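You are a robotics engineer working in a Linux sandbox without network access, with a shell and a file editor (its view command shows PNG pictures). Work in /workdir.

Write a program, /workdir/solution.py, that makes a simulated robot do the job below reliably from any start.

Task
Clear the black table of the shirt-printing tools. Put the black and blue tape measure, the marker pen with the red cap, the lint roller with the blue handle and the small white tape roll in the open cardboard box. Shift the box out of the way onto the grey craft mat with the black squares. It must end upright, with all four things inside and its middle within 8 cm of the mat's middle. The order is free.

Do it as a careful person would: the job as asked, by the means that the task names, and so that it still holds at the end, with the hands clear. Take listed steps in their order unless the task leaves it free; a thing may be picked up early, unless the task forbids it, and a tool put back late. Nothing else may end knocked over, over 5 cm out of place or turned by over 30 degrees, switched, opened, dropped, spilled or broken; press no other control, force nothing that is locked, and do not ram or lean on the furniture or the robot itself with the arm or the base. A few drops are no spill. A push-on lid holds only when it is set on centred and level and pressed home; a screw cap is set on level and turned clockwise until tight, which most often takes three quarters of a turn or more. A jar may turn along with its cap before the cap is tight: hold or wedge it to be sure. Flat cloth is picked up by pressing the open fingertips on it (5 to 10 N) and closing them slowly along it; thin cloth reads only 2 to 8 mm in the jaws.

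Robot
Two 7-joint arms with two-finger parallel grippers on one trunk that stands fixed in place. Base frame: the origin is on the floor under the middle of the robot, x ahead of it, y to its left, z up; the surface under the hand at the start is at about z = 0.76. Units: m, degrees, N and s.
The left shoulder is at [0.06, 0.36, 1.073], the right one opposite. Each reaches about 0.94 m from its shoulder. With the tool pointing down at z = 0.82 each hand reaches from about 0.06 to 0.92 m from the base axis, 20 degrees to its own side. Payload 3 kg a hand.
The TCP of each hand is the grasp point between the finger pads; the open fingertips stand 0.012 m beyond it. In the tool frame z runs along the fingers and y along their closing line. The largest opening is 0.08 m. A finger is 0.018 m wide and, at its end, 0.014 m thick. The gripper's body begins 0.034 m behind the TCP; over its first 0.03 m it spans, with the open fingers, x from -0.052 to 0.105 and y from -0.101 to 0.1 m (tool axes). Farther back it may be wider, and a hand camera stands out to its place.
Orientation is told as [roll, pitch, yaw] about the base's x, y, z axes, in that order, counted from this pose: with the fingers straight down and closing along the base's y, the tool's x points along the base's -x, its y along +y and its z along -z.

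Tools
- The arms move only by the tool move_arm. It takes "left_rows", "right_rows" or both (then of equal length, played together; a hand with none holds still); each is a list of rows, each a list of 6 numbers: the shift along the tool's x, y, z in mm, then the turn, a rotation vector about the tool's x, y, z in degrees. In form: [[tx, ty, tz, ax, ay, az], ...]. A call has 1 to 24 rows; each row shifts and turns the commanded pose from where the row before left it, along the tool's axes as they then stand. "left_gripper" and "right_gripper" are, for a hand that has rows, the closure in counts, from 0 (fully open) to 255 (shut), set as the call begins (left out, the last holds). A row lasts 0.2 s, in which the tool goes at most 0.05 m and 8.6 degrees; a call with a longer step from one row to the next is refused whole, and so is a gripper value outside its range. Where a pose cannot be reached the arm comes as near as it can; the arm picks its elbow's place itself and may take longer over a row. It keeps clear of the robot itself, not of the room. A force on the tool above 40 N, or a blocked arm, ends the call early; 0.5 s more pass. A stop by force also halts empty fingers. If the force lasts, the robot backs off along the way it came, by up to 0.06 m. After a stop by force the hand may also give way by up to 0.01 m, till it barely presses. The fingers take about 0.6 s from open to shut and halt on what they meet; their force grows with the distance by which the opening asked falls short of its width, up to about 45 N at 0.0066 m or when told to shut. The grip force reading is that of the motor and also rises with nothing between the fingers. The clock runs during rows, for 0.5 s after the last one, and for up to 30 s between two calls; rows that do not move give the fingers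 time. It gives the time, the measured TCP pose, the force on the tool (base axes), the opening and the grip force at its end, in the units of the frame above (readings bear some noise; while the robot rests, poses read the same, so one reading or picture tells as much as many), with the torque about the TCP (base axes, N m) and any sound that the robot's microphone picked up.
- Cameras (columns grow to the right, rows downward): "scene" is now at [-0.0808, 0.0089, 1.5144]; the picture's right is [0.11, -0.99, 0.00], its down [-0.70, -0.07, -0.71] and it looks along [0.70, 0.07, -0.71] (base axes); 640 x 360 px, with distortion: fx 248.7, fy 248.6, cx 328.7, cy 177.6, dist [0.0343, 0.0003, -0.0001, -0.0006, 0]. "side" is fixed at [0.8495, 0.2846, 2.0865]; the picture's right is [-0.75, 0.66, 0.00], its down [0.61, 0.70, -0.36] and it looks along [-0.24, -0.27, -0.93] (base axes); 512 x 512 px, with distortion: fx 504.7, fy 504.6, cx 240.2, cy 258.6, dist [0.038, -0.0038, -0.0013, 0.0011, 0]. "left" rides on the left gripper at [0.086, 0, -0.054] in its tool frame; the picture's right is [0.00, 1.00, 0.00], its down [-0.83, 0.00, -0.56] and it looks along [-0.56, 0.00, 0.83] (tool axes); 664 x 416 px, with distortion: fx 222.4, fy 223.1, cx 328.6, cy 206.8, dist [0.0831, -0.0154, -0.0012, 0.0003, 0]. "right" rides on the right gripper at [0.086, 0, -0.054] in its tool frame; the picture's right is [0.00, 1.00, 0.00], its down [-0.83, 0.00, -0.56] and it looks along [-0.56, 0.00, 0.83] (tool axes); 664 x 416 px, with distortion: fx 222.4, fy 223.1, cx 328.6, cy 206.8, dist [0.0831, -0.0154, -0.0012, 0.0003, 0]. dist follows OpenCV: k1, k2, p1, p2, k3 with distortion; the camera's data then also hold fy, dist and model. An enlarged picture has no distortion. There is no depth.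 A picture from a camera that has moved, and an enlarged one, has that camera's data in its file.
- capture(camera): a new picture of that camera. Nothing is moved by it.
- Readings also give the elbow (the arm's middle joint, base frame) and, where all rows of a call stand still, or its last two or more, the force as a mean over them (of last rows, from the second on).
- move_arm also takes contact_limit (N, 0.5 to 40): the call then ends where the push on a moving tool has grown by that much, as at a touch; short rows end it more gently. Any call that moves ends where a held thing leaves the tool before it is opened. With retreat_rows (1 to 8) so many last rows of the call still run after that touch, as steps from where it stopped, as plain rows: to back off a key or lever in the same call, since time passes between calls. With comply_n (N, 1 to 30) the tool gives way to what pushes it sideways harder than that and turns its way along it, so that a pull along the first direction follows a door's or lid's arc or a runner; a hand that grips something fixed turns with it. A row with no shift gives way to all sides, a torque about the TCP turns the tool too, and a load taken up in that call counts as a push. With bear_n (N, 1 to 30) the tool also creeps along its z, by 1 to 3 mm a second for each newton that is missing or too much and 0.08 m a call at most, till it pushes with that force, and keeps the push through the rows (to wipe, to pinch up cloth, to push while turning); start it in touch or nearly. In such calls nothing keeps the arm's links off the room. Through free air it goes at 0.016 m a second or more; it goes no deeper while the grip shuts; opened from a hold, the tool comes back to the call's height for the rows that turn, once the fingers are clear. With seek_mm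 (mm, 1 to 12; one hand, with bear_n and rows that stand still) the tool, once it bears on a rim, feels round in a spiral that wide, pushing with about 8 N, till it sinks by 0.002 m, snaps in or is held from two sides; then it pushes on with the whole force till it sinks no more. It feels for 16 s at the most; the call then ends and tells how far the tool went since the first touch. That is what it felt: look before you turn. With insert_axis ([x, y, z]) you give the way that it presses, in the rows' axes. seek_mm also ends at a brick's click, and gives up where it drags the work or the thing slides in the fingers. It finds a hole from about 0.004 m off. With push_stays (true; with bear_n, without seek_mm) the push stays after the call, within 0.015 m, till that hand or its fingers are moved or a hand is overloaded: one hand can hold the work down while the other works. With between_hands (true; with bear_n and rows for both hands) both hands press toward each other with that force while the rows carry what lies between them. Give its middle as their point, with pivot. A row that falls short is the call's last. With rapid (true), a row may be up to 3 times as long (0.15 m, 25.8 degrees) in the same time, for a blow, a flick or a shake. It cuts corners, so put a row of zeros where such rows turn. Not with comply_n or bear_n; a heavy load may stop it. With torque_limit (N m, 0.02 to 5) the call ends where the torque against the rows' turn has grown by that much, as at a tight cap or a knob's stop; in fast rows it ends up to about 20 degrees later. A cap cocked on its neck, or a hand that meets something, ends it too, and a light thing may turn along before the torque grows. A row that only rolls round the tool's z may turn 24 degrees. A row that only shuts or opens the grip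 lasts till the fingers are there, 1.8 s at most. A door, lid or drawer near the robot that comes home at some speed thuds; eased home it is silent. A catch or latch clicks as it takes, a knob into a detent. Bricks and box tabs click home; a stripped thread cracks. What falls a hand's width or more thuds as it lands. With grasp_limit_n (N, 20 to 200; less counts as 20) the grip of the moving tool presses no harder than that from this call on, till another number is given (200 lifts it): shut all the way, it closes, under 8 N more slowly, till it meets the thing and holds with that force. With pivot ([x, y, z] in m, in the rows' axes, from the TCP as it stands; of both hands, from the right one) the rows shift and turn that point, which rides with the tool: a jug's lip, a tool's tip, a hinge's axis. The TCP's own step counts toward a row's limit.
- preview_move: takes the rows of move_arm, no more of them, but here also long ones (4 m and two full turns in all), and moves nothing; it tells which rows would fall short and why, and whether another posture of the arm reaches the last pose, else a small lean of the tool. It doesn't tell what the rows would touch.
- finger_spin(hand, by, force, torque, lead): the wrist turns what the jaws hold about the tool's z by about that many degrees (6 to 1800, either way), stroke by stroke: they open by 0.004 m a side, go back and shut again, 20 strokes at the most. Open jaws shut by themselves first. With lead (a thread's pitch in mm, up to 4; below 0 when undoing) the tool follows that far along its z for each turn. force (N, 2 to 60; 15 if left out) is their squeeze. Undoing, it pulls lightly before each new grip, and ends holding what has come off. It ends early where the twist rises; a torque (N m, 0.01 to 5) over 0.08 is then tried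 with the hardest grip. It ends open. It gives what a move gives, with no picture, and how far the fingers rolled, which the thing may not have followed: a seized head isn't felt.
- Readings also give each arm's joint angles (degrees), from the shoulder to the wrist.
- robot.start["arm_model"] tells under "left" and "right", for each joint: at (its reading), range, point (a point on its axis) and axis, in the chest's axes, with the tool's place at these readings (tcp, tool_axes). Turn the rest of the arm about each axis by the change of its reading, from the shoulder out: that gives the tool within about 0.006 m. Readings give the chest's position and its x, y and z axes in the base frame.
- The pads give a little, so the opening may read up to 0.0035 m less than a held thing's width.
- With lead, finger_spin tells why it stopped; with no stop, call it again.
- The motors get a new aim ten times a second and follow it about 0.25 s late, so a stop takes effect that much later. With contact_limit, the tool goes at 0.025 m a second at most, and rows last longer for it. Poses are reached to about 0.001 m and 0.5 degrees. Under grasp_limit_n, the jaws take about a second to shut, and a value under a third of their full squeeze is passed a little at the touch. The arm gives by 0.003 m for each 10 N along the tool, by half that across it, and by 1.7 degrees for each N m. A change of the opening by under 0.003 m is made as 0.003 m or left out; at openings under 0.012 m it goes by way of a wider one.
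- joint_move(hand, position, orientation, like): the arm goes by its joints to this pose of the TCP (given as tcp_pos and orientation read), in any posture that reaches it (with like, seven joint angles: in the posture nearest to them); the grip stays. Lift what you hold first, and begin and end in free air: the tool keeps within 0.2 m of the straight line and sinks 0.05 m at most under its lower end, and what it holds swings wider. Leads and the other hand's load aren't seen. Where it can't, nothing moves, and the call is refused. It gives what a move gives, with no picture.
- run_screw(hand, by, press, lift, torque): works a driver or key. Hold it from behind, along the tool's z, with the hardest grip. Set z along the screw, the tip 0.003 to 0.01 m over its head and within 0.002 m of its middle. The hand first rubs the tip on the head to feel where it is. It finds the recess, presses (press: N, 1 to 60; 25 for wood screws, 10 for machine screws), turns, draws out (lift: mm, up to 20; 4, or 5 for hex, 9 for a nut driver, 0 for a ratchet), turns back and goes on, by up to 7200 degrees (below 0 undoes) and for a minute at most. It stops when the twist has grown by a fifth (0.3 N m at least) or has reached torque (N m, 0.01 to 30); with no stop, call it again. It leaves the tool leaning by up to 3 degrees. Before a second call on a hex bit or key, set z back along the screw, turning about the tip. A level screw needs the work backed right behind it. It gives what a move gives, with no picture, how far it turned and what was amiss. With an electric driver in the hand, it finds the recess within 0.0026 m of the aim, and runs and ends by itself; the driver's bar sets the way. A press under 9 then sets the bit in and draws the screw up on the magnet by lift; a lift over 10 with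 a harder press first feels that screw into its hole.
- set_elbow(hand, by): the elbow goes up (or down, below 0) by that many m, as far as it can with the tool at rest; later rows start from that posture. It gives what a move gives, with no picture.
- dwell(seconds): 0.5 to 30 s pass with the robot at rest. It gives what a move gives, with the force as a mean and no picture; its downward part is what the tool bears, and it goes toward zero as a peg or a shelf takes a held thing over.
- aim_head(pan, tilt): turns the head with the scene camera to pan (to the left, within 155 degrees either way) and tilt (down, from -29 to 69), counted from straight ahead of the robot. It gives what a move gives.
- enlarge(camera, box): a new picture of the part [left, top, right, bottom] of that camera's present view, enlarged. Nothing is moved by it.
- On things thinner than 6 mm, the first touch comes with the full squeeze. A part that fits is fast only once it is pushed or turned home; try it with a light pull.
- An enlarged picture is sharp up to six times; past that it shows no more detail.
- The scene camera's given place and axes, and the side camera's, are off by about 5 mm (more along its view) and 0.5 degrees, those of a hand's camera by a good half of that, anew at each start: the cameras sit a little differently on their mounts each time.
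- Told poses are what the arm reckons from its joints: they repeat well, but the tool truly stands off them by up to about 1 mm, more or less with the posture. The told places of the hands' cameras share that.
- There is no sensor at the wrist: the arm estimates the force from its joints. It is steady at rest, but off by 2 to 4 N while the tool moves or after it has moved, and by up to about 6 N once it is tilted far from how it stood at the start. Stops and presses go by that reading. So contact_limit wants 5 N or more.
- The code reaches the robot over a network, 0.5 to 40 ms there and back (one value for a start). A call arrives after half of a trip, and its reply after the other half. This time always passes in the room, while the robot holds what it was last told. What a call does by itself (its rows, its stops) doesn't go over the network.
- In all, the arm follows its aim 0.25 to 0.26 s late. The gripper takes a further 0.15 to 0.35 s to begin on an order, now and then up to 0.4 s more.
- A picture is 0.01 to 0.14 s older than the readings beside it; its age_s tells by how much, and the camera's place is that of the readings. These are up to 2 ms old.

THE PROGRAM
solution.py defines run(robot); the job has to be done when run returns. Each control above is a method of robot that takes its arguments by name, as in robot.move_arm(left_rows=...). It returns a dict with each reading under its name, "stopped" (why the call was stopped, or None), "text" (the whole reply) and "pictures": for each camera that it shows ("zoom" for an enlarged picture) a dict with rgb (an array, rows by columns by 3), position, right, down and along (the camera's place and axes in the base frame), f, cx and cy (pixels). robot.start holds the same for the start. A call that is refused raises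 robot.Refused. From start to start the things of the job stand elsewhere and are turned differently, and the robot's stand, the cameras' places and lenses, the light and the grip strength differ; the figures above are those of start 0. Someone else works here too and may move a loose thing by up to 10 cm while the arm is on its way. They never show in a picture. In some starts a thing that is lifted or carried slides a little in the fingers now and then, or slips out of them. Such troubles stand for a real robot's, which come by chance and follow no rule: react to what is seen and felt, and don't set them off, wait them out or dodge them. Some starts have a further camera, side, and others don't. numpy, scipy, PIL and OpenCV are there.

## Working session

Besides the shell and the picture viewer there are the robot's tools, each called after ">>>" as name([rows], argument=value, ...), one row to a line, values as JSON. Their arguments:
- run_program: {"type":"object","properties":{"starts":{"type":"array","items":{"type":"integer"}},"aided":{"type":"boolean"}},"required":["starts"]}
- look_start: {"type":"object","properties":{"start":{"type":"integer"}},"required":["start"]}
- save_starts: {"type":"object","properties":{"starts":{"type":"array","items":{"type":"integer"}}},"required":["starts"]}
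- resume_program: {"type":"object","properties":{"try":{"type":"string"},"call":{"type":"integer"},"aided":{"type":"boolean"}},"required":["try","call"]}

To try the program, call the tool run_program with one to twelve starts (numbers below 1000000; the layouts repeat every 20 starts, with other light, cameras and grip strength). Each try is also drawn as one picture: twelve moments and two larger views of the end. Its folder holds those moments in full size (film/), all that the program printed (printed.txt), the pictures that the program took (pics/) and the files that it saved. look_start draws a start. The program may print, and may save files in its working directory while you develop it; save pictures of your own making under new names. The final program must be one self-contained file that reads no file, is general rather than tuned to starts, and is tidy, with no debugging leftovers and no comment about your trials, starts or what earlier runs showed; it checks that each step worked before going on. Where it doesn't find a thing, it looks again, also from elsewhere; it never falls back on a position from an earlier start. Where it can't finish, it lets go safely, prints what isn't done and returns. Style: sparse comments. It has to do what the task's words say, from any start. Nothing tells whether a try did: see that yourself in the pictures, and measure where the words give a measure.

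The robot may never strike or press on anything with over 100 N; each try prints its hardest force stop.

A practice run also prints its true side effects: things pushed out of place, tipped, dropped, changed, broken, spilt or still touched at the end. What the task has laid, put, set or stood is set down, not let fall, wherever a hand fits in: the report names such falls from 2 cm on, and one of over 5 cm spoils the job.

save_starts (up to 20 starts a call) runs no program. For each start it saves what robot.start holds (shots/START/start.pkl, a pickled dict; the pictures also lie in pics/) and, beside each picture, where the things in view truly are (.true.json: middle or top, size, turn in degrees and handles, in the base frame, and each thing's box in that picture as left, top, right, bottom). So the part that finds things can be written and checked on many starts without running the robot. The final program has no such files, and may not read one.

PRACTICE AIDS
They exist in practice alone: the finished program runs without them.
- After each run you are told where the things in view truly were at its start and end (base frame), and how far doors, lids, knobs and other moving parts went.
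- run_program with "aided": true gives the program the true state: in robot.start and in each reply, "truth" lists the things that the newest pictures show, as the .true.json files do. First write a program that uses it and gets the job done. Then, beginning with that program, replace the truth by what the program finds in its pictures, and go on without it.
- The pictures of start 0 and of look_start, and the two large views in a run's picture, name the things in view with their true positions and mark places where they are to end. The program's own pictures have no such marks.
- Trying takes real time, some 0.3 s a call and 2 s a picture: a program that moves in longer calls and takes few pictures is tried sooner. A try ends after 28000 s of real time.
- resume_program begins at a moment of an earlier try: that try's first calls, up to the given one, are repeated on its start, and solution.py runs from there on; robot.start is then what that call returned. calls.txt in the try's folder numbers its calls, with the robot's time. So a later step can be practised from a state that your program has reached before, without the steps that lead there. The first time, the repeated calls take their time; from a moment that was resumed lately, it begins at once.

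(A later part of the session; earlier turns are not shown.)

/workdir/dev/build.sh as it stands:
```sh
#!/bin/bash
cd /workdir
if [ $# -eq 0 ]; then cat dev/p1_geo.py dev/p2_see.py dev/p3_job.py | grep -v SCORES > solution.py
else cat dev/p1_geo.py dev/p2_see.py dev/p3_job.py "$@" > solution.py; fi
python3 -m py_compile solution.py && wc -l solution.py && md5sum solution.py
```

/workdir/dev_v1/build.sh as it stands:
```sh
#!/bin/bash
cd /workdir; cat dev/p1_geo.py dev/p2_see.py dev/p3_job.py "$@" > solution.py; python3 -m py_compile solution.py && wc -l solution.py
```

```bash
cd /workdir && grep -n "look #\|box " runs/028_start137/moves.txt | sed -n '1,400p' | grep -A1 "look #\(1[7-9]\|2[0-1]\|29\|3[0-9]\) " | cut -c1-200; sed -n '/look #30/,$p' runs/028_start137/moves.txt | cut -c1-220
```

```text
110:   look #17 sight_grasp<pick
114:   look #18 sight_grasp<pick
122:   look #19 stow<load_next
123:      box 0.56 [11.5 -8.2] yaw -13.8 tilt 0.0 true (-92.0, 1)
126:   look #20 sight_grasp<pick
130:   look #21 sight_grasp<pick
137:   look #22 stow<load_next
--
186:   look #29 stow<load_next
187:      box 0.99 [-0.9 -1.4] yaw -1.4 tilt 0.0 true (-91.0, 1)
191:   look #30 find_mat<deliver
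194:   look #31 look_over<find_box
195:      box 0.98 [1.  0.4] yaw -0.9 tilt 0.0 true (-91.0, 1)
--
198:   look #32 take_box<bring_box
199:      box 0.92 [ 18.7 -19.2] yaw -3.1 tilt 0.0 true (-91.0, 1)
--
203:   look #33 look_over<find_box
204:      box 0.94 [1.7 0. ] yaw -0.9 tilt 0.0 true (-91.0, 1)
--
207:   look #34 take_box<bring_box
208:      box 0.95 [ 18.5 -19.2] yaw -3.2 tilt 0.0 true (-91.0, 1)
--
212:   look #35 look_over<find_box
213:      box 0.98 [1.9 0.2] yaw -0.8 tilt 0.0 true (-91.0, 1)
--
229:   look #36 look_over<find_box
230:      box 1.00 [1.  0.6] yaw 0.1 tilt 0.0 true (-90.0, 0)
   look #30 find_mat<deliver
317.7 swing<look_over left 24 {'left_gripper': 0} [0.5576 0.0277 1.0978] [0.0, 13.5, -172.8] w=0.0798 F=[1.0, 0.4, -1.0] q=[14, 3, 23, 114, -13, 54, -130]  
318.4 swing<look_over left 1 {'left_gripper': 0} [0.5547 0.0236 1.0953] [0.2, 14.1, 179.9] w=0.0798 F=[1.9, 1.3, -0.1] q=[13, 2, 23, 116, -11, 51, -138]  
   look #31 look_over<find_box
      box 0.98 [1.  0.4] yaw -0.9 tilt 0.0 true (-91.0, 1)
322.0 swing<take_box left 13 {'left_gripper': 32} [0.5308 0.0266 1.0086] [0.0, -0.2, -90.6] w=0.0697 F=[-0.3, -0.9, 0.5] q=[17, 9, 19, 117, -4, 54, -53]  
322.9 take_box<bring_box left 2 {'left_gripper': 32} [0.5303 0.0264 0.9487] [0.0, -0.1, -90.8] w=0.0697 F=[0.5, 0.0, 0.5] q=[17, 14, 19, 120, -6, 46, -51]  
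   look #32 take_box<bring_box
      box 0.92 [ 18.7 -19.2] yaw -3.1 tilt 0.0 true (-91.0, 1)
323.9 grip<bring_box left 1 {'left_gripper': 32} [0.5307 0.0269 0.9487] [0.0, -0.2, -90.8] w=0.0697 F=[0.4, 0.3, 0.2] q=[17, 14, 19, 120, -6, 46, -51]  
325.0 swing<look_over left 3 {} [0.5304 0.0265 1.009 ] [0.0, -0.2, -90.8] w=0.0697 F=[1.1, 1.0, -1.1] q=[17, 9, 19, 117, -4, 54, -53]  
328.2 swing<look_over left 13 {'left_gripper': 0} [0.5565 0.0255 1.0955] [0.2, 13.8, -179.9] w=0.0798 F=[0.2, -1.4, -0.9] q=[13, 2, 23, 116, -11, 52, -138]  
   look #33 look_over<find_box
      box 0.94 [1.7 0. ] yaw -0.9 tilt 0.0 true (-91.0, 1)
331.6 swing<take_box left 13 {'left_gripper': 32} [0.5312 0.026  1.0087] [-0.3, 0.1, -90.8] w=0.0697 F=[-0.1, -0.4, 0.4] q=[16, 9, 20, 117, -4, 55, -53]  
332.6 take_box<bring_box left 2 {'left_gripper': 32} [0.5306 0.0262 0.9488] [-0.1, 0.0, -90.9] w=0.0697 F=[1.7, 0.0, -0.2] q=[17, 14, 19, 120, -6, 47, -51]  
   look #34 take_box<bring_box
      box 0.95 [ 18.5 -19.2] yaw -3.2 tilt 0.0 true (-91.0, 1)
333.5 grip<bring_box left 1 {'left_gripper': 32} [0.5307 0.0263 0.949 ] [-0.1, 0.0, -90.9] w=0.0697 F=[1.6, 0.0, -0.8] q=[17, 14, 19, 120, -6, 47, -51]  
334.7 swing<look_over left 3 {} [0.5308 0.0264 1.0085] [-0.2, 0.0, -90.9] w=0.0697 F=[1.0, -0.5, -0.6] q=[16, 9, 20, 117, -4, 54, -53]  
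337.8 swing<look_over left 13 {'left_gripper': 0} [0.5575 0.0251 1.0956] [0.1, 14.0, -180.0] w=0.0798 F=[0.9, 0.6, -0.3] q=[12, 2, 24, 116, -12, 51, -138]  
   look #35 look_over<find_box
      box 0.98 [1.9 0.2] yaw -0.8 tilt 0.0 true (-91.0, 1)
341.4 swing<take_box left 13 {'left_gripper': 32} [0.5315 0.0265 1.0084] [0.0, 0.1, -90.9] w=0.0697 F=[0.1, 0.3, -0.2] q=[16, 9, 20, 117, -4, 54, -53]  
342.3 take_box<bring_box left 2 {'left_gripper': 32} [0.5314 0.026  0.9489] [0.0, 0.1, -90.9] w=0.0697 F=[-0.4, 0.0, 0.3] q=[17, 14, 19, 120, -7, 47, -51]  
345.8 take_box<bring_box left 15 {'contact_limit': 8} [0.5316 0.0266 0.8919] [0.0, 0.1, -90.8] w=0.0697 F=[0.9, -0.2, 2.0] q=[18, 20, 18, 121, -10, 40, -49]  
347.1 grip<take_box left 1 {'left_gripper': 255} [0.5314 0.0266 0.8919] [-0.1, 0.1, -90.9] w=0.0158 F=[0.3, -0.4, 2.1] q=[18, 20, 18, 121, -10, 40, -49]  
348.5 carry_box<bring_box left 4 {} [0.5314 0.0266 0.9275] [-0.5, -0.1, -90.8] w=0.016 F=[-0.1, -0.8, -7.0] q=[17, 17, 19, 120, -7, 44, -51]  
349.6 carry_box<bring_box left 3 {} [0.5726 0.0281 0.9273] [0.0, 0.0, -90.0] w=0.016 F=[0.2, -1.0, -6.7] q=[16, 22, 18, 113, -9, 47, -51]  
350.7 carry_box<bring_box left 3 {} [0.6173 0.0314 0.9275] [0.0, 0.0, -89.9] w=0.016 F=[1.3, -1.1, -4.1] q=[16, 27, 16, 104, -10, 50, -53]  
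351.9 carry_box<bring_box left 3 {} [0.6611 0.0342 0.9275] [0.1, 0.0, -90.0] w=0.016 F=[0.3, -0.4, -6.4] q=[15, 33, 16, 94, -10, 54, -55]  
353.0 carry_box<bring_box left 3 {} [0.7054 0.0376 0.9273] [0.0, 0.0, -90.0] w=0.016 F=[-0.5, -0.5, -6.0] q=[15, 40, 15, 82, -11, 59, -58]  
354.1 carry_box<bring_box left 3 {} [0.7497 0.0405 0.9266] [0.0, 0.0, -90.0] w=0.016 F=[0.7, -0.4, -6.3] q=[16, 49, 14, 67, -11, 65, -60]  
355.8 carry_box<bring_box left 2 {} [0.7801 0.0495 0.9269] [0.0, 0.0, -90.0] w=0.016 F=[1.3, -0.1, -6.0] q=[16, 56, 13, 54, -11, 71, -62]  
358.7 carry_box<bring_box left 12 {'contact_limit': 8} [0.7814 0.0486 0.8942] [0.3, 0.0, -90.0] w=0.016 F=[-0.4, 0.5, -1.2] q=[16, 58, 13, 55, -12, 67, -62]  
361.0 grip<bring_box left 1 {'left_gripper': 32} [0.7803 0.0495 0.8925] [-0.2, -0.1, -89.9] w=0.0697 F=[0.4, -0.2, 0.5] q=[16, 58, 13, 55, -12, 68, -62]  
362.3 swing<look_over left 4 {} [0.7806 0.0499 1.0081] [-0.2, -0.2, -89.9] w=0.0697 F=[0.7, -0.5, -0.4] q=[17, 55, 13, 44, -11, 82, -63]  
365.4 swing<look_over left 13 {'left_gripper': 0} [0.7993 0.053  1.0954] [-0.1, 13.8, 179.9] w=0.0798 F=[1.3, -0.4, 0.6] q=[23, 44, 2, 54, -7, 70, -154]  
   look #36 look_over<find_box
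      box 1.00 [1.  0.6] yaw 0.1 tilt 0.0 true (-90.0, 0)
      white  0.91* d1 | marker 1.02* d3 | lint r 0.98* d4 | tape m 0.96* d2
373.9 swing<park left 24 {} [0.381  0.4173 1.1365] [-0.1, 0.6, -7.0] w=0.0798 F=[0.3, -1.0, 0.8] q=[2, -43, -10, 147, -7, 76, -10]  
374.6 swing<park left 1 {} [0.36   0.4209 1.1382] [0.1, 0.1, 0.1] w=0.0798 F=[0.9, 1.1, 0.4] q=[0, -48, -9, 150, -7, 78, -5]  
```

```bash
cd /workdir && cat dev/v_box.py; python3 dev/v_box.py 028s137#19 028s137#32 028s137#34
```

```text
import sys; sys.path.insert(0,'/workdir/dev')
from data import *
S=module(); out=[]
for e in shots('runs/0*'):
    if e['id'] not in sys.argv[1:]: continue
    v=view_of(S,e); exp=None
    if e['who'].startswith(('stow','take_box','adjust')): exp=S.Pose(e['box'][0],np.array(e['box'][1]))
    S.see_box(v,exp or (e['box'] and S.Pose(e['box'][0],np.array(e['box'][1]))),bool(exp)); card,P=S.SCORES['card']; print(e['id'],S.SCORES['tilted'])
    im=np.uint8(np.clip(v.rgb[:,:,::-1],0,255)).copy(); im[~v.clear]//=2
    b=cv2.cvtColor(np.uint8(np.clip(card[...,0]*120+40,0,255)),cv2.COLOR_GRAY2BGR)
    pts,nrm,aims,steps=S.box_edges(v,card,P,v.pixels_for(0.005,S.at_height(P.p,S.RIM))+2)
    for a,s,p in zip(aims,steps,v.project(P.apply(pts))):
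        cv2.circle(b,tuple(np.int32(a)),1,(0,255,0) if s>0.3 else (0,0,255),-1); cv2.circle(im,tuple(np.int32(p)),1,(255,0,255),-1)
    out.append(cv2.resize(np.hstack([im,b]),None,fx=0.9,fy=0.9))
cv2.imwrite('pics/m.png',np.vstack(out))
028s137#19 (np.float64(0.5555555555555556), [np.float64(0.6378739152968497), np.float64(0.016055908352846832), np.float64(-13.845275374974218), np.float64(0.00021281712387605513), np.float64(0.0), np.float64(0.0)])
028s137#32 (np.float64(0.9247311827956989), [np.float64(0.6447888132335111), np.float64(0.004605688216251942), np.float64(-3.1059171012469653), np.float64(-0.00911619956048584), np.float64(0.0), np.float64(0.0)])
028s137#34 (np.float64(0.9456521739130435), [np.float64(0.6445628517994249), np.float64(0.004667581042299213), np.float64(-3.198366491027432), np.float64(-0.008536037598742326), np.float64(0.0), np.float64(0.0)])
```

View /workdir/pics/m.png

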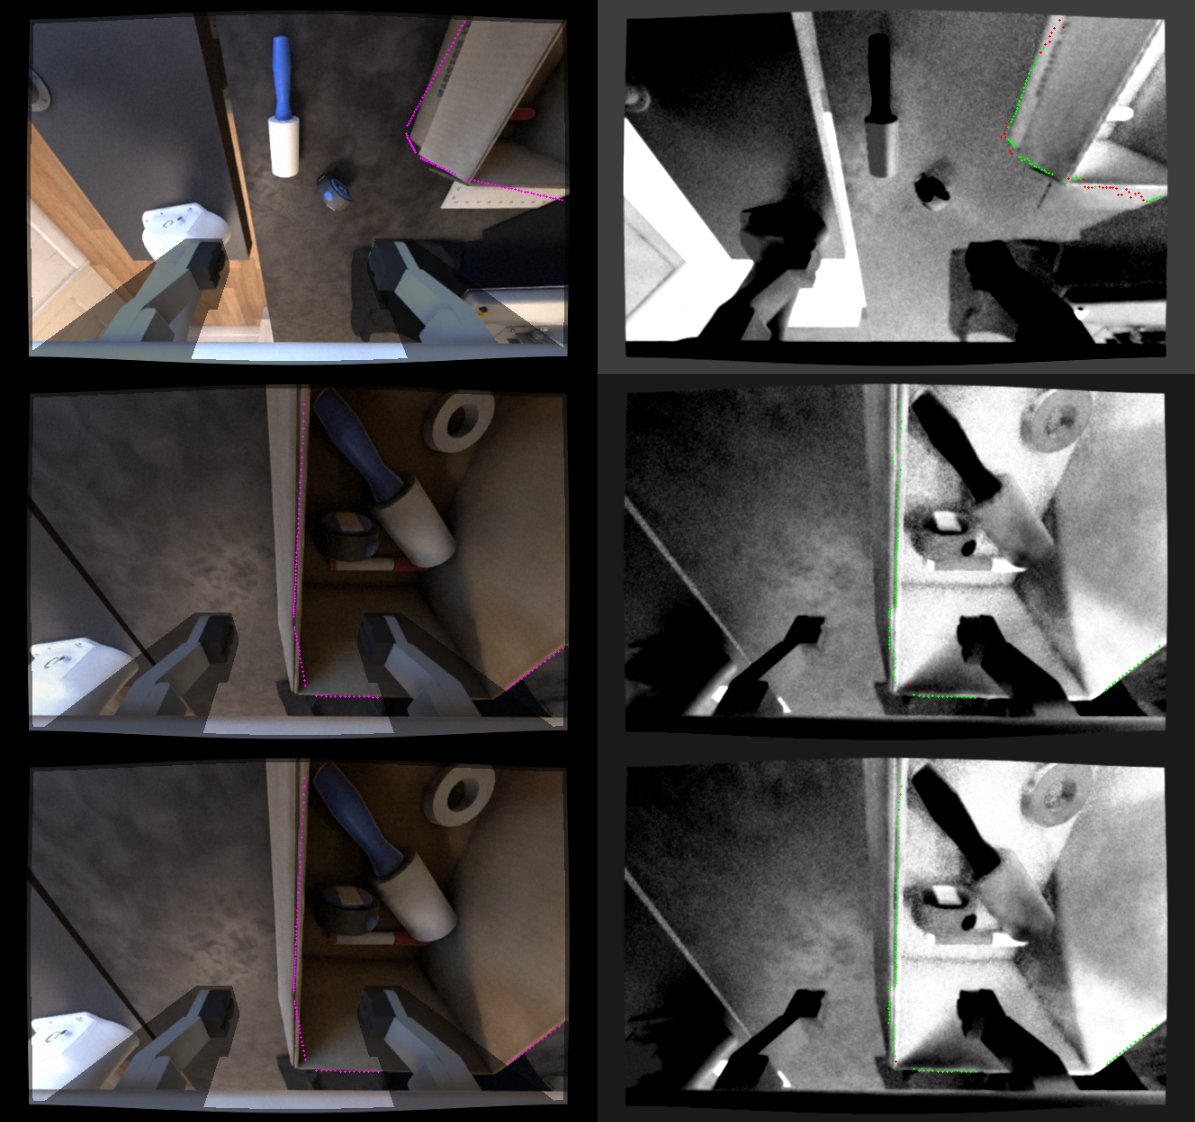

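```bash
cd /workdir && bash dev/build.sh && cp solution.py keep/v6_clean.py && awk 'length>120' solution.py | wc -l; grep -n "SCORES\|open(\|truth\|import" solution.py; grep -n "#" solution.py | cut -c1-160; python3 -m pyflakes solution.py 2>&1 | head
```

```text
1184 solution.py
a2dc782650235834a966246d0034cd20  solution.py
0
6:import collections
7:import itertools
9:import cv2
10:import numpy as np
11:from scipy.optimize import least_squares, minimize
12:from scipy.spatial.transform import Rotation
18:# Half sizes, across and along the box.
88:# ---------------------------------------------------------------- room for the hand
90:# Spheres (x, y, z, radius) that fill each thing.
189:# ---------------------------------------------------------------- seeing
288:# The corners of the box's rim, of the flaps that hang outside its walls, and of its bottom.
369:        # A fit that has the box hover over the table or sink into it counts for less.
398:# The ways that each thing can rest, the usual one first; yaws is the span of turns that look different.
403:# The patch that gives a thing away: its colour, its place along the thing, and its inner and outer radius.
463:            # On paper or on the mat, white stands out only against the ring's hole or the marker's two red ends.
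549:# ---------------------------------------------------------------- arms
551:# The wrist may be this near to the shoulder and this far from it; beyond, the hand has to lean.
556:# The table ends at a wall to the left of the mat; higher up, a window sill juts out of it.
612:        # If the load has slipped out, the fingers need a moment to shut and show it.
711:# ---------------------------------------------------------------- the job
714:# The hand's angle to the box and its share of the play, across and along, at each thing's usual place.
716:# The flat things are then pushed to the box's ends, from the first share to the second.
743:    # ---- looking
827:    # ---- shifting the box
907:    # ---- picking up
958:        # Seen from the side, a thing shows more of itself than from straight above.
1008:    # ---- packing
1042:            # The roller passes the rim more lengthwise than the hand behind it can.
1055:        # A load that was taken aslant meets the floor early and is then pressed level.
1140:            # What is still missing may be hidden by the box.
1158:        # The tall things could be in the box's way; the flat ones may lie under it.
python3.13: No module named pyflakes
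```

>>> run_program(starts=[220,221,222,223,224,225,226,227,228,229])

```text
start 220: the program ran to its end; ended at 369 s after 195 calls; force stops 0; side effects: none; picture: runs/029_start220/film.png
truly, at the start (base frame, m): tape measure middle [0.348, -0.264, 0.793], turned 29.0 degrees; open cardboard box middle [0.49, 0.06, 0.849], turned -92.0 degrees; marker pen middle [0.358, 0.167, 0.768], turned -167.0 degrees; lint roller middle [0.268, 0.0, 0.786], turned -90.0 degrees; white tape roll middle [0.415, 0.264, 0.769], turned 135.0 degrees; craft mat middle [0.89, 0.09, 0.761], turned -90.0 degrees
truly, at the end (base frame, m): tape measure middle [0.838, 0.075, 0.801], turned 180.0 degrees; open cardboard box middle [0.886, 0.089, 0.842], turned -90.0 degrees; marker pen middle [0.906, 0.025, 0.777], turned 179.0 degrees; lint roller middle [0.889, 0.128, 0.794], turned -47.0 degrees; white tape roll middle [0.941, 0.186, 0.777], turned 177.0 degrees; craft mat middle [0.89, 0.09, 0.761], turned -90.0 degrees; blank fabric patch middle [0.4, 0.52, 0.761], its own corners [[0.357, 0.562, 0.761], [0.363, 0.472, 0.761], [0.443, 0.478, 0.761], [0.437, 0.568, 0.761]], 100% lying open; flower transfer middle [0.57, 0.42, 0.76], its own corners [[0.515, 0.464, 0.76], [0.526, 0.365, 0.76], [0.625, 0.375, 0.76], [0.615, 0.475, 0.76]], 100% lying open
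truly, parts that move: sticky roll turns from 0 (shut) to 360 (open) degrees: 0 at the start, -7 to 0 on the way, -7 at the end

start 221: the program ran to its end; ended at 405 s after 228 calls; force stops 0; side effects: none; picture: runs/029_start221/film.png
truly, at the start (base frame, m): tape measure middle [0.375, -0.245, 0.793], turned 14.0 degrees; open cardboard box middle [0.546, 0.16, 0.85], turned -88.0 degrees; marker pen middle [0.342, 0.496, 0.769], turned 148.0 degrees; lint roller middle [0.318, 0.1, 0.786], turned -90.0 degrees; white tape roll middle [0.445, 0.178, 0.769], turned 31.0 degrees; craft mat middle [0.94, 0.19, 0.761], turned -90.0 degrees
truly, at the end (base frame, m): tape measure middle [0.918, 0.207, 0.804], turned 25.0 degrees; open cardboard box middle [0.925, 0.195, 0.842], turned -90.0 degrees; marker pen middle [0.903, 0.252, 0.778], turned 45.0 degrees; lint roller middle [0.934, 0.164, 0.797], turned -138.0 degrees; craft mat middle [0.94, 0.19, 0.761], turned -90.0 degrees; blank fabric patch middle [0.45, 0.62, 0.761], its own corners [[0.407, 0.662, 0.761], [0.413, 0.572, 0.761], [0.493, 0.578, 0.761], [0.487, 0.668, 0.761]], 100% lying open
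truly, parts that move: sticky roll turns from 0 (shut) to 360 (open) degrees: 0 at the start, -84.7 to 0 on the way, -77.6 at the end

start 222: the program ran to its end; ended at 334 s after 174 calls; force stops 0; side effects: none; picture: runs/029_start222/film.png
truly, at the start (base frame, m): tape measure middle [0.308, -0.414, 0.793], turned 176.0 degrees; open cardboard box middle [0.487, 0.008, 0.84], turned -90.0 degrees; marker pen middle [0.305, 0.142, 0.769], turned 87.0 degrees; lint roller middle [0.267, -0.05, 0.786], turned -90.0 degrees; white tape roll middle [0.268, 0.325, 0.769], turned 62.0 degrees; craft mat middle [0.89, 0.04, 0.761], turned -90.0 degrees; wave transfer middle [0.565, 0.245, 0.76], its own corners [[0.52, 0.299, 0.76], [0.511, 0.199, 0.76], [0.61, 0.191, 0.76], [0.619, 0.29, 0.76]], 100% lying open; flower transfer middle [0.57, 0.37, 0.76], its own corners [[0.515, 0.414, 0.76], [0.526, 0.315, 0.76], [0.625, 0.325, 0.76], [0.615, 0.425, 0.76]], 100% lying open
truly, at the end (base frame, m): tape measure middle [0.832, 0.031, 0.801], turned -1.0 degrees; open cardboard box middle [0.876, 0.046, 0.842], turned -90.0 degrees; marker pen middle [0.897, -0.028, 0.776], turned 180.0 degrees; lint roller middle [0.872, 0.084, 0.794], turned -47.0 degrees; white tape roll middle [0.935, 0.137, 0.777], turned 21.0 degrees; craft mat middle [0.89, 0.04, 0.761], turned -90.0 degrees; blank fabric patch middle [0.4, 0.47, 0.761], its own corners [[0.357, 0.512, 0.761], [0.363, 0.422, 0.761], [0.443, 0.428, 0.761], [0.437, 0.518, 0.761]], 100% lying open; flower transfer middle [0.57, 0.37, 0.76], its own corners [[0.515, 0.414, 0.76], [0.526, 0.315, 0.76], [0.625, 0.325, 0.76], [0.615, 0.425, 0.76]], 100% lying open
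truly, parts that move: sticky roll turns from 0 (shut) to 360 (open) degrees: 0 at the start, -0.2 to 0 on the way, -0.2 at the end

start 223: the program ran to its end; ended at 323 s after 164 calls; force stops 0; side effects: none; picture: runs/029_start223/film.png
truly, at the start (base frame, m): tape measure middle [0.389, -0.259, 0.793], turned -19.0 degrees; open cardboard box middle [0.487, 0.108, 0.84], turned -90.0 degrees; marker pen middle [0.341, 0.153, 0.769], turned -63.0 degrees; lint roller middle [0.268, 0.05, 0.786], turned -90.0 degrees; white tape roll middle [0.382, 0.324, 0.769], turned 66.0 degrees; craft mat middle [0.89, 0.14, 0.761], turned -90.0 degrees
truly, at the end (base frame, m): tape measure middle [0.852, 0.129, 0.801], turned -179.0 degrees; open cardboard box middle [0.897, 0.143, 0.842], turned -90.0 degrees; marker pen middle [0.92, 0.07, 0.776], turned 1.0 degrees; lint roller middle [0.893, 0.178, 0.794], turned -47.0 degrees; white tape roll middle [0.951, 0.238, 0.777], turned 74.0 degrees; craft mat middle [0.89, 0.14, 0.761], turned -90.0 degrees; blank fabric patch middle [0.4, 0.57, 0.761], its own corners [[0.357, 0.612, 0.761], [0.363, 0.522, 0.761], [0.443, 0.528, 0.761], [0.437, 0.618, 0.761]], 100% lying open; flower transfer middle [0.57, 0.47, 0.76], its own corners [[0.515, 0.514, 0.76], [0.526, 0.415, 0.76], [0.625, 0.426, 0.76], [0.614, 0.525, 0.76]], 100% lying open; wave transfer middle [0.565, 0.345, 0.76], its own corners [[0.52, 0.399, 0.76], [0.511, 0.3, 0.76], [0.61, 0.291, 0.76], [0.619, 0.39, 0.76]], 100% lying open
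truly, parts that move: sticky roll turns from 0 (shut) to 360 (open) degrees: 0 at the start, -0.1 to 0 on the way, -0.1 at the end

start 224: the program ran to its end; ended at 369 s after 201 calls; force stops 0; side effects: none; picture: runs/029_start224/film.png
truly, at the start (base frame, m): tape measure middle [0.392, -0.193, 0.793], turned 16.0 degrees; open cardboard box middle [0.487, 0.008, 0.84], turned -90.0 degrees; marker pen middle [0.356, 0.187, 0.769], turned -40.0 degrees; lint roller middle [0.267, -0.05, 0.786], turned -90.0 degrees; white tape roll middle [0.446, 0.298, 0.769], turned -152.0 degrees; craft mat middle [0.89, 0.04, 0.761], turned -90.0 degrees
truly, at the end (base frame, m): tape measure middle [0.866, 0.112, 0.784], turned 148.0 degrees; open cardboard box middle [0.882, 0.052, 0.842], turned -90.0 degrees; marker pen middle [0.901, 0.057, 0.776], turned 3.0 degrees; lint roller middle [0.892, 0.035, 0.795], turned -133.0 degrees; white tape roll middle [0.914, 0.15, 0.777], turned -142.0 degrees; craft mat middle [0.894, 0.041, 0.761], turned -90.0 degrees; blank fabric patch middle [0.4, 0.47, 0.761], its own corners [[0.357, 0.512, 0.761], [0.363, 0.422, 0.761], [0.443, 0.428, 0.761], [0.437, 0.518, 0.761]], 100% lying open; flower transfer middle [0.57, 0.37, 0.76], its own corners [[0.515, 0.414, 0.76], [0.526, 0.315, 0.76], [0.625, 0.325, 0.76], [0.615, 0.425, 0.76]], 100% lying open
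truly, parts that move: sticky roll turns from 0 (shut) to 360 (open) degrees: 0 at the start, -190.1 to 0.3 on the way, -187.8 at the end

start 225: the program ran to its end; ended at 418 s after 230 calls; force stops 0; side effects: none; picture: runs/029_start225/film.png
truly, at the start (base frame, m): tape measure middle [0.491, -0.034, 0.793], turned -145.0 degrees; open cardboard box middle [0.537, 0.158, 0.84], turned -90.0 degrees; marker pen middle [0.349, 0.398, 0.769], turned 1.0 degrees; lint roller middle [0.318, 0.1, 0.786], turned -90.0 degrees; white tape roll middle [0.322, 0.464, 0.769], turned -112.0 degrees; craft mat middle [0.94, 0.19, 0.761], turned -90.0 degrees; sticky roll middle [0.318, 0.046, 0.786], turned to 0.0 degrees (shut 0.0, open 360.0); wave transfer middle [0.615, 0.395, 0.76], its own corners [[0.57, 0.449, 0.76], [0.561, 0.35, 0.76], [0.66, 0.341, 0.76], [0.669, 0.44, 0.76]], 100% lying open
truly, at the end (base frame, m): tape measure middle [0.881, 0.217, 0.801], turned -10.0 degrees; open cardboard box middle [0.925, 0.193, 0.842], turned -90.0 degrees; marker pen middle [0.948, 0.176, 0.816], turned -11.0 degrees; lint roller middle [0.933, 0.161, 0.796], turned -139.0 degrees; white tape roll middle [0.949, 0.197, 0.777], turned -36.0 degrees; craft mat middle [0.94, 0.19, 0.761], turned -90.0 degrees; blank fabric patch middle [0.45, 0.62, 0.761], its own corners [[0.407, 0.662, 0.761], [0.413, 0.572, 0.761], [0.493, 0.578, 0.761], [0.487, 0.668, 0.761]], 100% lying open
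truly, parts that move: sticky roll turns from 0 (shut) to 360 (open) degrees: 0 at the start, -1.8 to 37.9 on the way, 37.6 at the end

start 226: the program ran to its end; ended at 303 s after 156 calls; force stops 0; side effects: none; picture: runs/029_start226/film.png
truly, at the start (base frame, m): tape measure middle [0.467, -0.299, 0.793], turned -134.0 degrees; open cardboard box middle [0.544, 0.112, 0.849], turned -89.0 degrees; marker pen middle [0.402, 0.115, 0.769], turned 30.0 degrees; lint roller middle [0.318, 0.05, 0.786], turned -90.0 degrees; white tape roll middle [0.384, 0.423, 0.769], turned -29.0 degrees; craft mat middle [0.94, 0.14, 0.761], turned -90.0 degrees
truly, at the end (base frame, m): tape measure middle [0.895, 0.179, 0.801], turned -18.0 degrees; open cardboard box middle [0.913, 0.145, 0.842], turned -90.0 degrees; marker pen middle [0.927, 0.143, 0.777], turned -178.0 degrees; lint roller middle [0.917, 0.121, 0.795], turned -134.0 degrees; white tape roll middle [0.961, 0.241, 0.777], turned -20.0 degrees; craft mat middle [0.94, 0.14, 0.761], turned -90.0 degrees; blank fabric patch middle [0.45, 0.57, 0.761], its own corners [[0.407, 0.612, 0.761], [0.413, 0.522, 0.761], [0.493, 0.528, 0.761], [0.487, 0.618, 0.761]], 100% lying open
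truly, parts that move: sticky roll turns from 0 (shut) to 360 (open) degrees: 0 at the start, -9.6 to 0 on the way, -7.1 at the end; heat press handle turns from 0 (shut) to 76 (open) degrees: -0 at the start, -0 to -0 on the way, -0 at the end

start 227: the program ran to its end; ended at 344 s after 174 calls; force stops 0; side effects: none; picture: runs/029_start227/film.png
truly, at the start (base frame, m): tape measure middle [0.381, -0.191, 0.793], turned -35.0 degrees; open cardboard box middle [0.537, 0.108, 0.84], turned -90.0 degrees; marker pen middle [0.416, 0.236, 0.769], turned 82.0 degrees; lint roller middle [0.318, 0.05, 0.786], turned -90.0 degrees; white tape roll middle [0.315, 0.229, 0.769], turned -4.0 degrees; craft mat middle [0.94, 0.14, 0.761], turned -90.0 degrees
truly, at the end (base frame, m): tape measure middle [0.864, 0.13, 0.801], turned 180.0 degrees; open cardboard box middle [0.912, 0.145, 0.842], turned -90.0 degrees; marker pen middle [0.935, 0.08, 0.777], turned 178.0 degrees; lint roller middle [0.908, 0.178, 0.794], turned -46.0 degrees; white tape roll middle [0.972, 0.237, 0.777], turned -30.0 degrees; craft mat middle [0.94, 0.14, 0.761], turned -90.0 degrees; blank fabric patch middle [0.45, 0.57, 0.761], its own corners [[0.407, 0.612, 0.761], [0.413, 0.522, 0.761], [0.493, 0.528, 0.761], [0.487, 0.618, 0.761]], 100% lying open
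truly, parts that move: sticky roll turns from 0 (shut) to 360 (open) degrees: 0 at the start, -0.2 to 0 on the way, -0.2 at the end

start 228: the program ran to its end; ended at 334 s after 171 calls; force stops 0; side effects: none; picture: runs/029_start228/film.png
truly, at the start (base frame, m): tape measure middle [0.32, -0.139, 0.793], turned -53.0 degrees; open cardboard box middle [0.537, 0.158, 0.84], turned -90.0 degrees; marker pen middle [0.381, 0.28, 0.769], turned 100.0 degrees; lint roller middle [0.318, 0.1, 0.786], turned -90.0 degrees; white tape roll middle [0.353, 0.402, 0.769], turned 97.0 degrees; craft mat middle [0.94, 0.19, 0.761], turned -90.0 degrees; blank fabric patch middle [0.45, 0.62, 0.761], its own corners [[0.407, 0.662, 0.761], [0.413, 0.572, 0.761], [0.493, 0.578, 0.761], [0.487, 0.668, 0.761]], 100% lying open
truly, at the end (base frame, m): tape measure middle [0.878, 0.181, 0.801], turned -180.0 degrees; open cardboard box middle [0.922, 0.196, 0.842], turned -90.0 degrees; marker pen middle [0.945, 0.123, 0.776], turned -180.0 degrees; lint roller middle [0.918, 0.231, 0.794], turned -46.0 degrees; white tape roll middle [0.977, 0.29, 0.777], turned 99.0 degrees; craft mat middle [0.94, 0.19, 0.761], turned -90.0 degrees; blank fabric patch middle [0.45, 0.62, 0.761], its own corners [[0.407, 0.662, 0.761], [0.413, 0.572, 0.761], [0.493, 0.578, 0.761], [0.487, 0.668, 0.761]], 100% lying open
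truly, parts that move: sticky roll turns from 0 (shut) to 360 (open) degrees: 0 at the start, -0.2 to 0 on the way, -0.2 at the end

start 229: the program ran to its end; ended at 326 s after 168 calls; force stops 0; side effects: none; picture: runs/029_start229/film.png
truly, at the start (base frame, m): tape measure middle [0.395, -0.151, 0.793], turned -177.0 degrees; open cardboard box middle [0.535, 0.16, 0.849], turned -91.0 degrees; marker pen middle [0.439, 0.281, 0.77], turned 19.0 degrees; lint roller middle [0.318, 0.1, 0.786], turned -90.0 degrees; white tape roll middle [0.345, 0.53, 0.769], turned -119.0 degrees; craft mat middle [0.94, 0.19, 0.761], turned -90.0 degrees
truly, at the end (base frame, m): tape measure middle [0.885, 0.18, 0.801], turned 0.0 degrees; open cardboard box middle [0.925, 0.194, 0.842], turned -90.0 degrees; marker pen middle [0.946, 0.122, 0.776], turned 0.0 degrees; lint roller middle [0.923, 0.235, 0.794], turned -46.0 degrees; white tape roll middle [0.97, 0.291, 0.777], turned -109.0 degrees; craft mat middle [0.94, 0.19, 0.761], turned -90.0 degrees; blank fabric patch middle [0.45, 0.62, 0.761], its own corners [[0.407, 0.662, 0.761], [0.413, 0.572, 0.761], [0.493, 0.578, 0.761], [0.487, 0.668, 0.761]], 100% lying open
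truly, parts that move: sticky roll turns from 0 (shut) to 360 (open) degrees: 0 at the start, -0.5 to 0 on the way, -0.5 at the end
```

```bash
cd /workdir && md5sum solution.py keep/v6_clean.py && cat dev/v_end.py dev/t_seq.py dev/v_seq.py && python3 dev/v_end.py '029_*' && python3 dev/t_seq.py '029_*'; for d in runs/029_*; do echo "$d: $(cat $d/printed.txt | head -3)"; done
```

```text
a2dc782650235834a966246d0034cd20  solution.py
a2dc782650235834a966246d0034cd20  keep/v6_clean.py
import sys,glob,os,cv2,json,numpy as np
out=[]
for run in sorted(glob.glob('/workdir/runs/'+sys.argv[1])):
    p=[p for p in sorted(glob.glob(run+'/pics/*.png'),key=lambda p:int(os.path.basename(p).split('_')[0])) if json.load(open(p[:-4]+'.json'))['position'][0]>0.78][-1]
    im=cv2.imread(p)[:225,180:480]; im=np.uint8(255*(im/255.)**0.6); im=cv2.resize(im,(320,240)); cv2.putText(im,run[-3:],(4,230),0,0.7,(0,255,0),2); out.append(im)
while len(out)%4: out.append(out[0]*0)
cv2.imwrite('/workdir/pics/m.png',np.vstack([np.hstack(out[i:i+4]) for i in range(0,len(out),4)]))
import sys,glob,os,json
for run in sorted(glob.glob('/workdir/runs/'+sys.argv[1])):
    pics=[p for p in sorted(glob.glob(run+'/pics/*.json'),key=lambda p:int(os.path.basename(p).split('_')[0])) if not os.path.basename(p).startswith('000_')]
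    s='';k=0
    for l in open(run+'/calls.txt'):
        c=l.split()[-1]
        if c=='capture':
            z=json.load(open(pics[k]))['position'][2]; s+=('\n   H%d '%k if z<0.96 else 'c'); k+=1
        else: s+={'move_arm':'.','dwell':'D','joint_move':''}[c]
    print(run[-3:],' | '.join(x.strip() for x in s.split('\n')[1:]))
import sys,glob,os,cv2,numpy as np
out=[]
for a in sys.argv[1:]:
    r,ks=a.split(':'); run=glob.glob('/workdir/runs/'+r)[0]
    pics=[p for p in sorted(glob.glob(run+'/pics/*.png'),key=lambda p:int(os.path.basename(p).split('_')[0])) if not os.path.basename(p).startswith('000_')]
    lo,hi=map(int,ks.split('-'))
    for k in range(lo,hi+1):
        im=cv2.resize(np.uint8(255*(cv2.imread(pics[k])[:,100:560]/255.)**0.6),(160,145)); cv2.putText(im,run[-3:]+'#%d'%k,(2,12),0,0.4,(0,255,0)); out.append(im)
while len(out)%8: out.append(out[0]*0)
cv2.imwrite('/workdir/pics/m.png',np.vstack([np.hstack(out[i:i+8]) for i in range(0,len(out),8)]))
220 H9 ....c.. | H11 .....c....D...........c.c.. | H15 .....c...............c.c.. | H19 .....D.c..c.........c.c.. | H24 .....c......D.....c..c.c.c.. | H30 .....c.........c..c..c..c...........c..
221 H12 .....c..D..c.c.. | H16 ....D..c.c.. | H19 .....c.........c.c.. | H23 .....D.c..c.............c.c.. | H28 .....c......D.....c..c.............c...c.c.c.. | H36 .....c....D.D.....c...c..c..c.............c.c..c..c.
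222 H9 ....c.. | H11 .....c....D...........c.c.. | H15 .....c...............c.c.. | H19 .....c...........c..c.c.c..c......c....D.D.....c..c..c..c.............c..
223 H9 .....c...............c.c.. | H13 .....c...............c.c.. | H17 .....c...........c..c.c..c.. | H23 ......c....D.....c..c..c..c.............c..
224 H13 ....D..c.c.. | H16 .....c...............c.c.. | H20 .....c.D..c.c.. | H24 .....c......D.....c..c.c.c.. | H30 ....D..c.c.. | H33 .....c....D.D.....c..c..c..c............c..c.........c..
225 H9 .....c..D..c.c.. | H13 ....D..c.c.. | H16 ....D.c.c.. | H19 .....D.c.c.. | H22 .....D.c.c.. | H25 .....c......D.....c.c.. | H29 ......c....D.....c.c.. | H33 .....c....D.D....c....D.D....c....D.D......c.c..c..c.............c.c..c..c.
226 H9 .....c...............c.c.. | H13 .....c..D..c.c.. | H17 .....c......D.....c..c.c.c.. | H23 .....c....D.D.....c..c..c..c.............c..
227 H9 ......c.. | H11 .....c....D...........c.c.. | H15 .....c...............c.c.. | H19 .....c...........c..c.c.c.. | H25 ......c.........c..c..c..c.............c..
228 H10 .....c....D...........c.c.. | H14 .....c....D...........c.c.. | H18 .....c...........c..c.c..c.. | H24 ......c....D.....c..c..c..c.............c..
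229 H11 .....c....D...........c.c.. | H15 .....c...............c.c.. | H19 .....c...........c..c.c.c.. | H25 .....c.........c..c..c..c.............c..
runs/029_start220: 
runs/029_start221: 
runs/029_start222: 
runs/029_start223: 
runs/029_start224: 
runs/029_start225: 
runs/029_start226: 
runs/029_start227: 
runs/029_start228: 
runs/029_start229: 
```

View /workdir/pics/m.png

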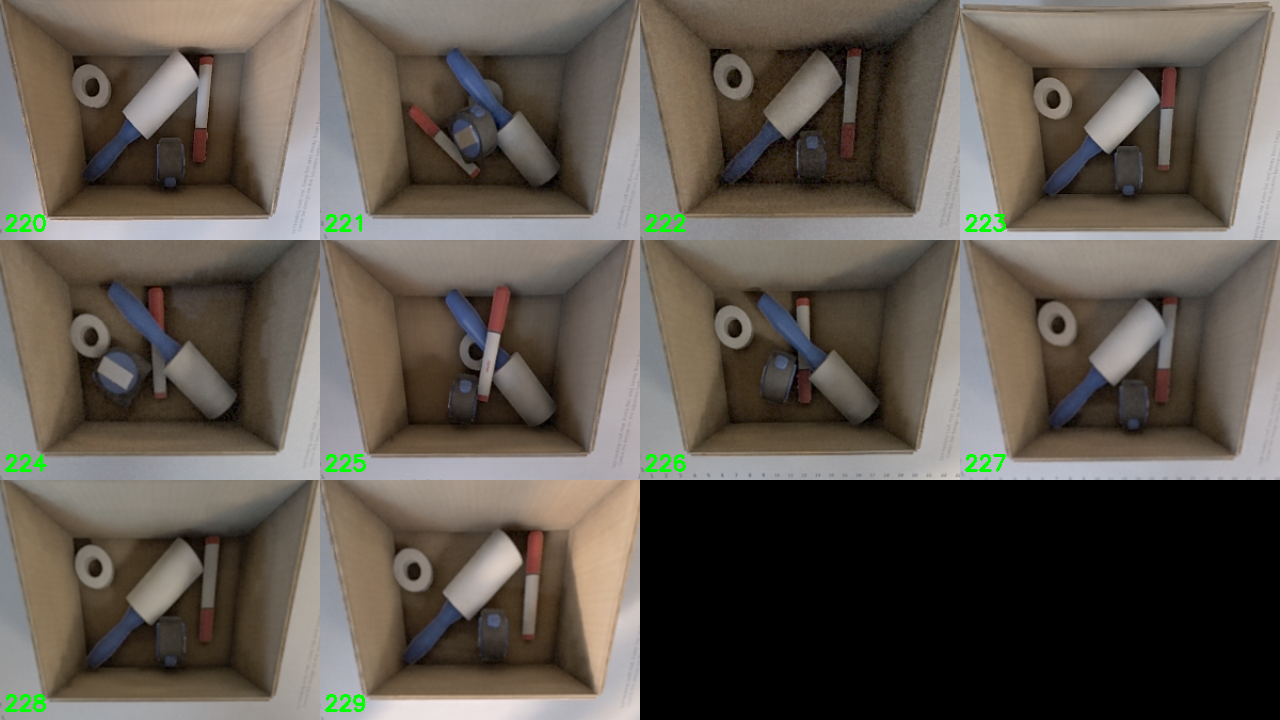

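```bash
cd /workdir && python3 dev/v_seq.py 029_start221:12-35 029_start225:9-32 029_start220:9-24
```

```text
(no output)
```

View /workdir/pics/m.png

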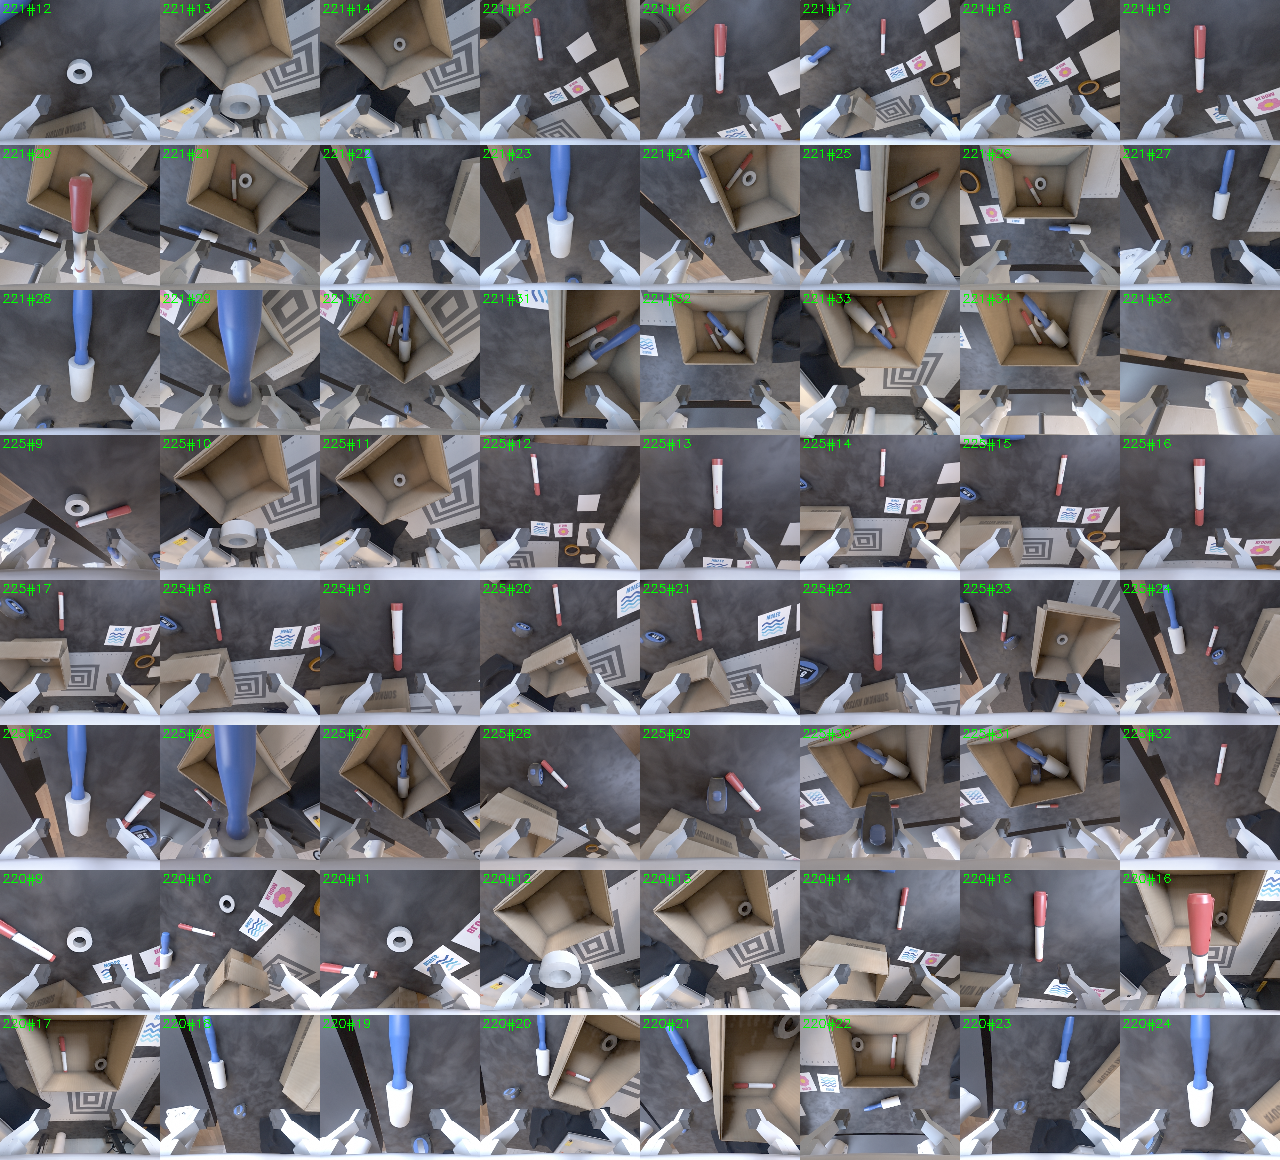

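```bash
cd /workdir; md5sum solution.py
```

```text
a2dc782650235834a966246d0034cd20  solution.py
```

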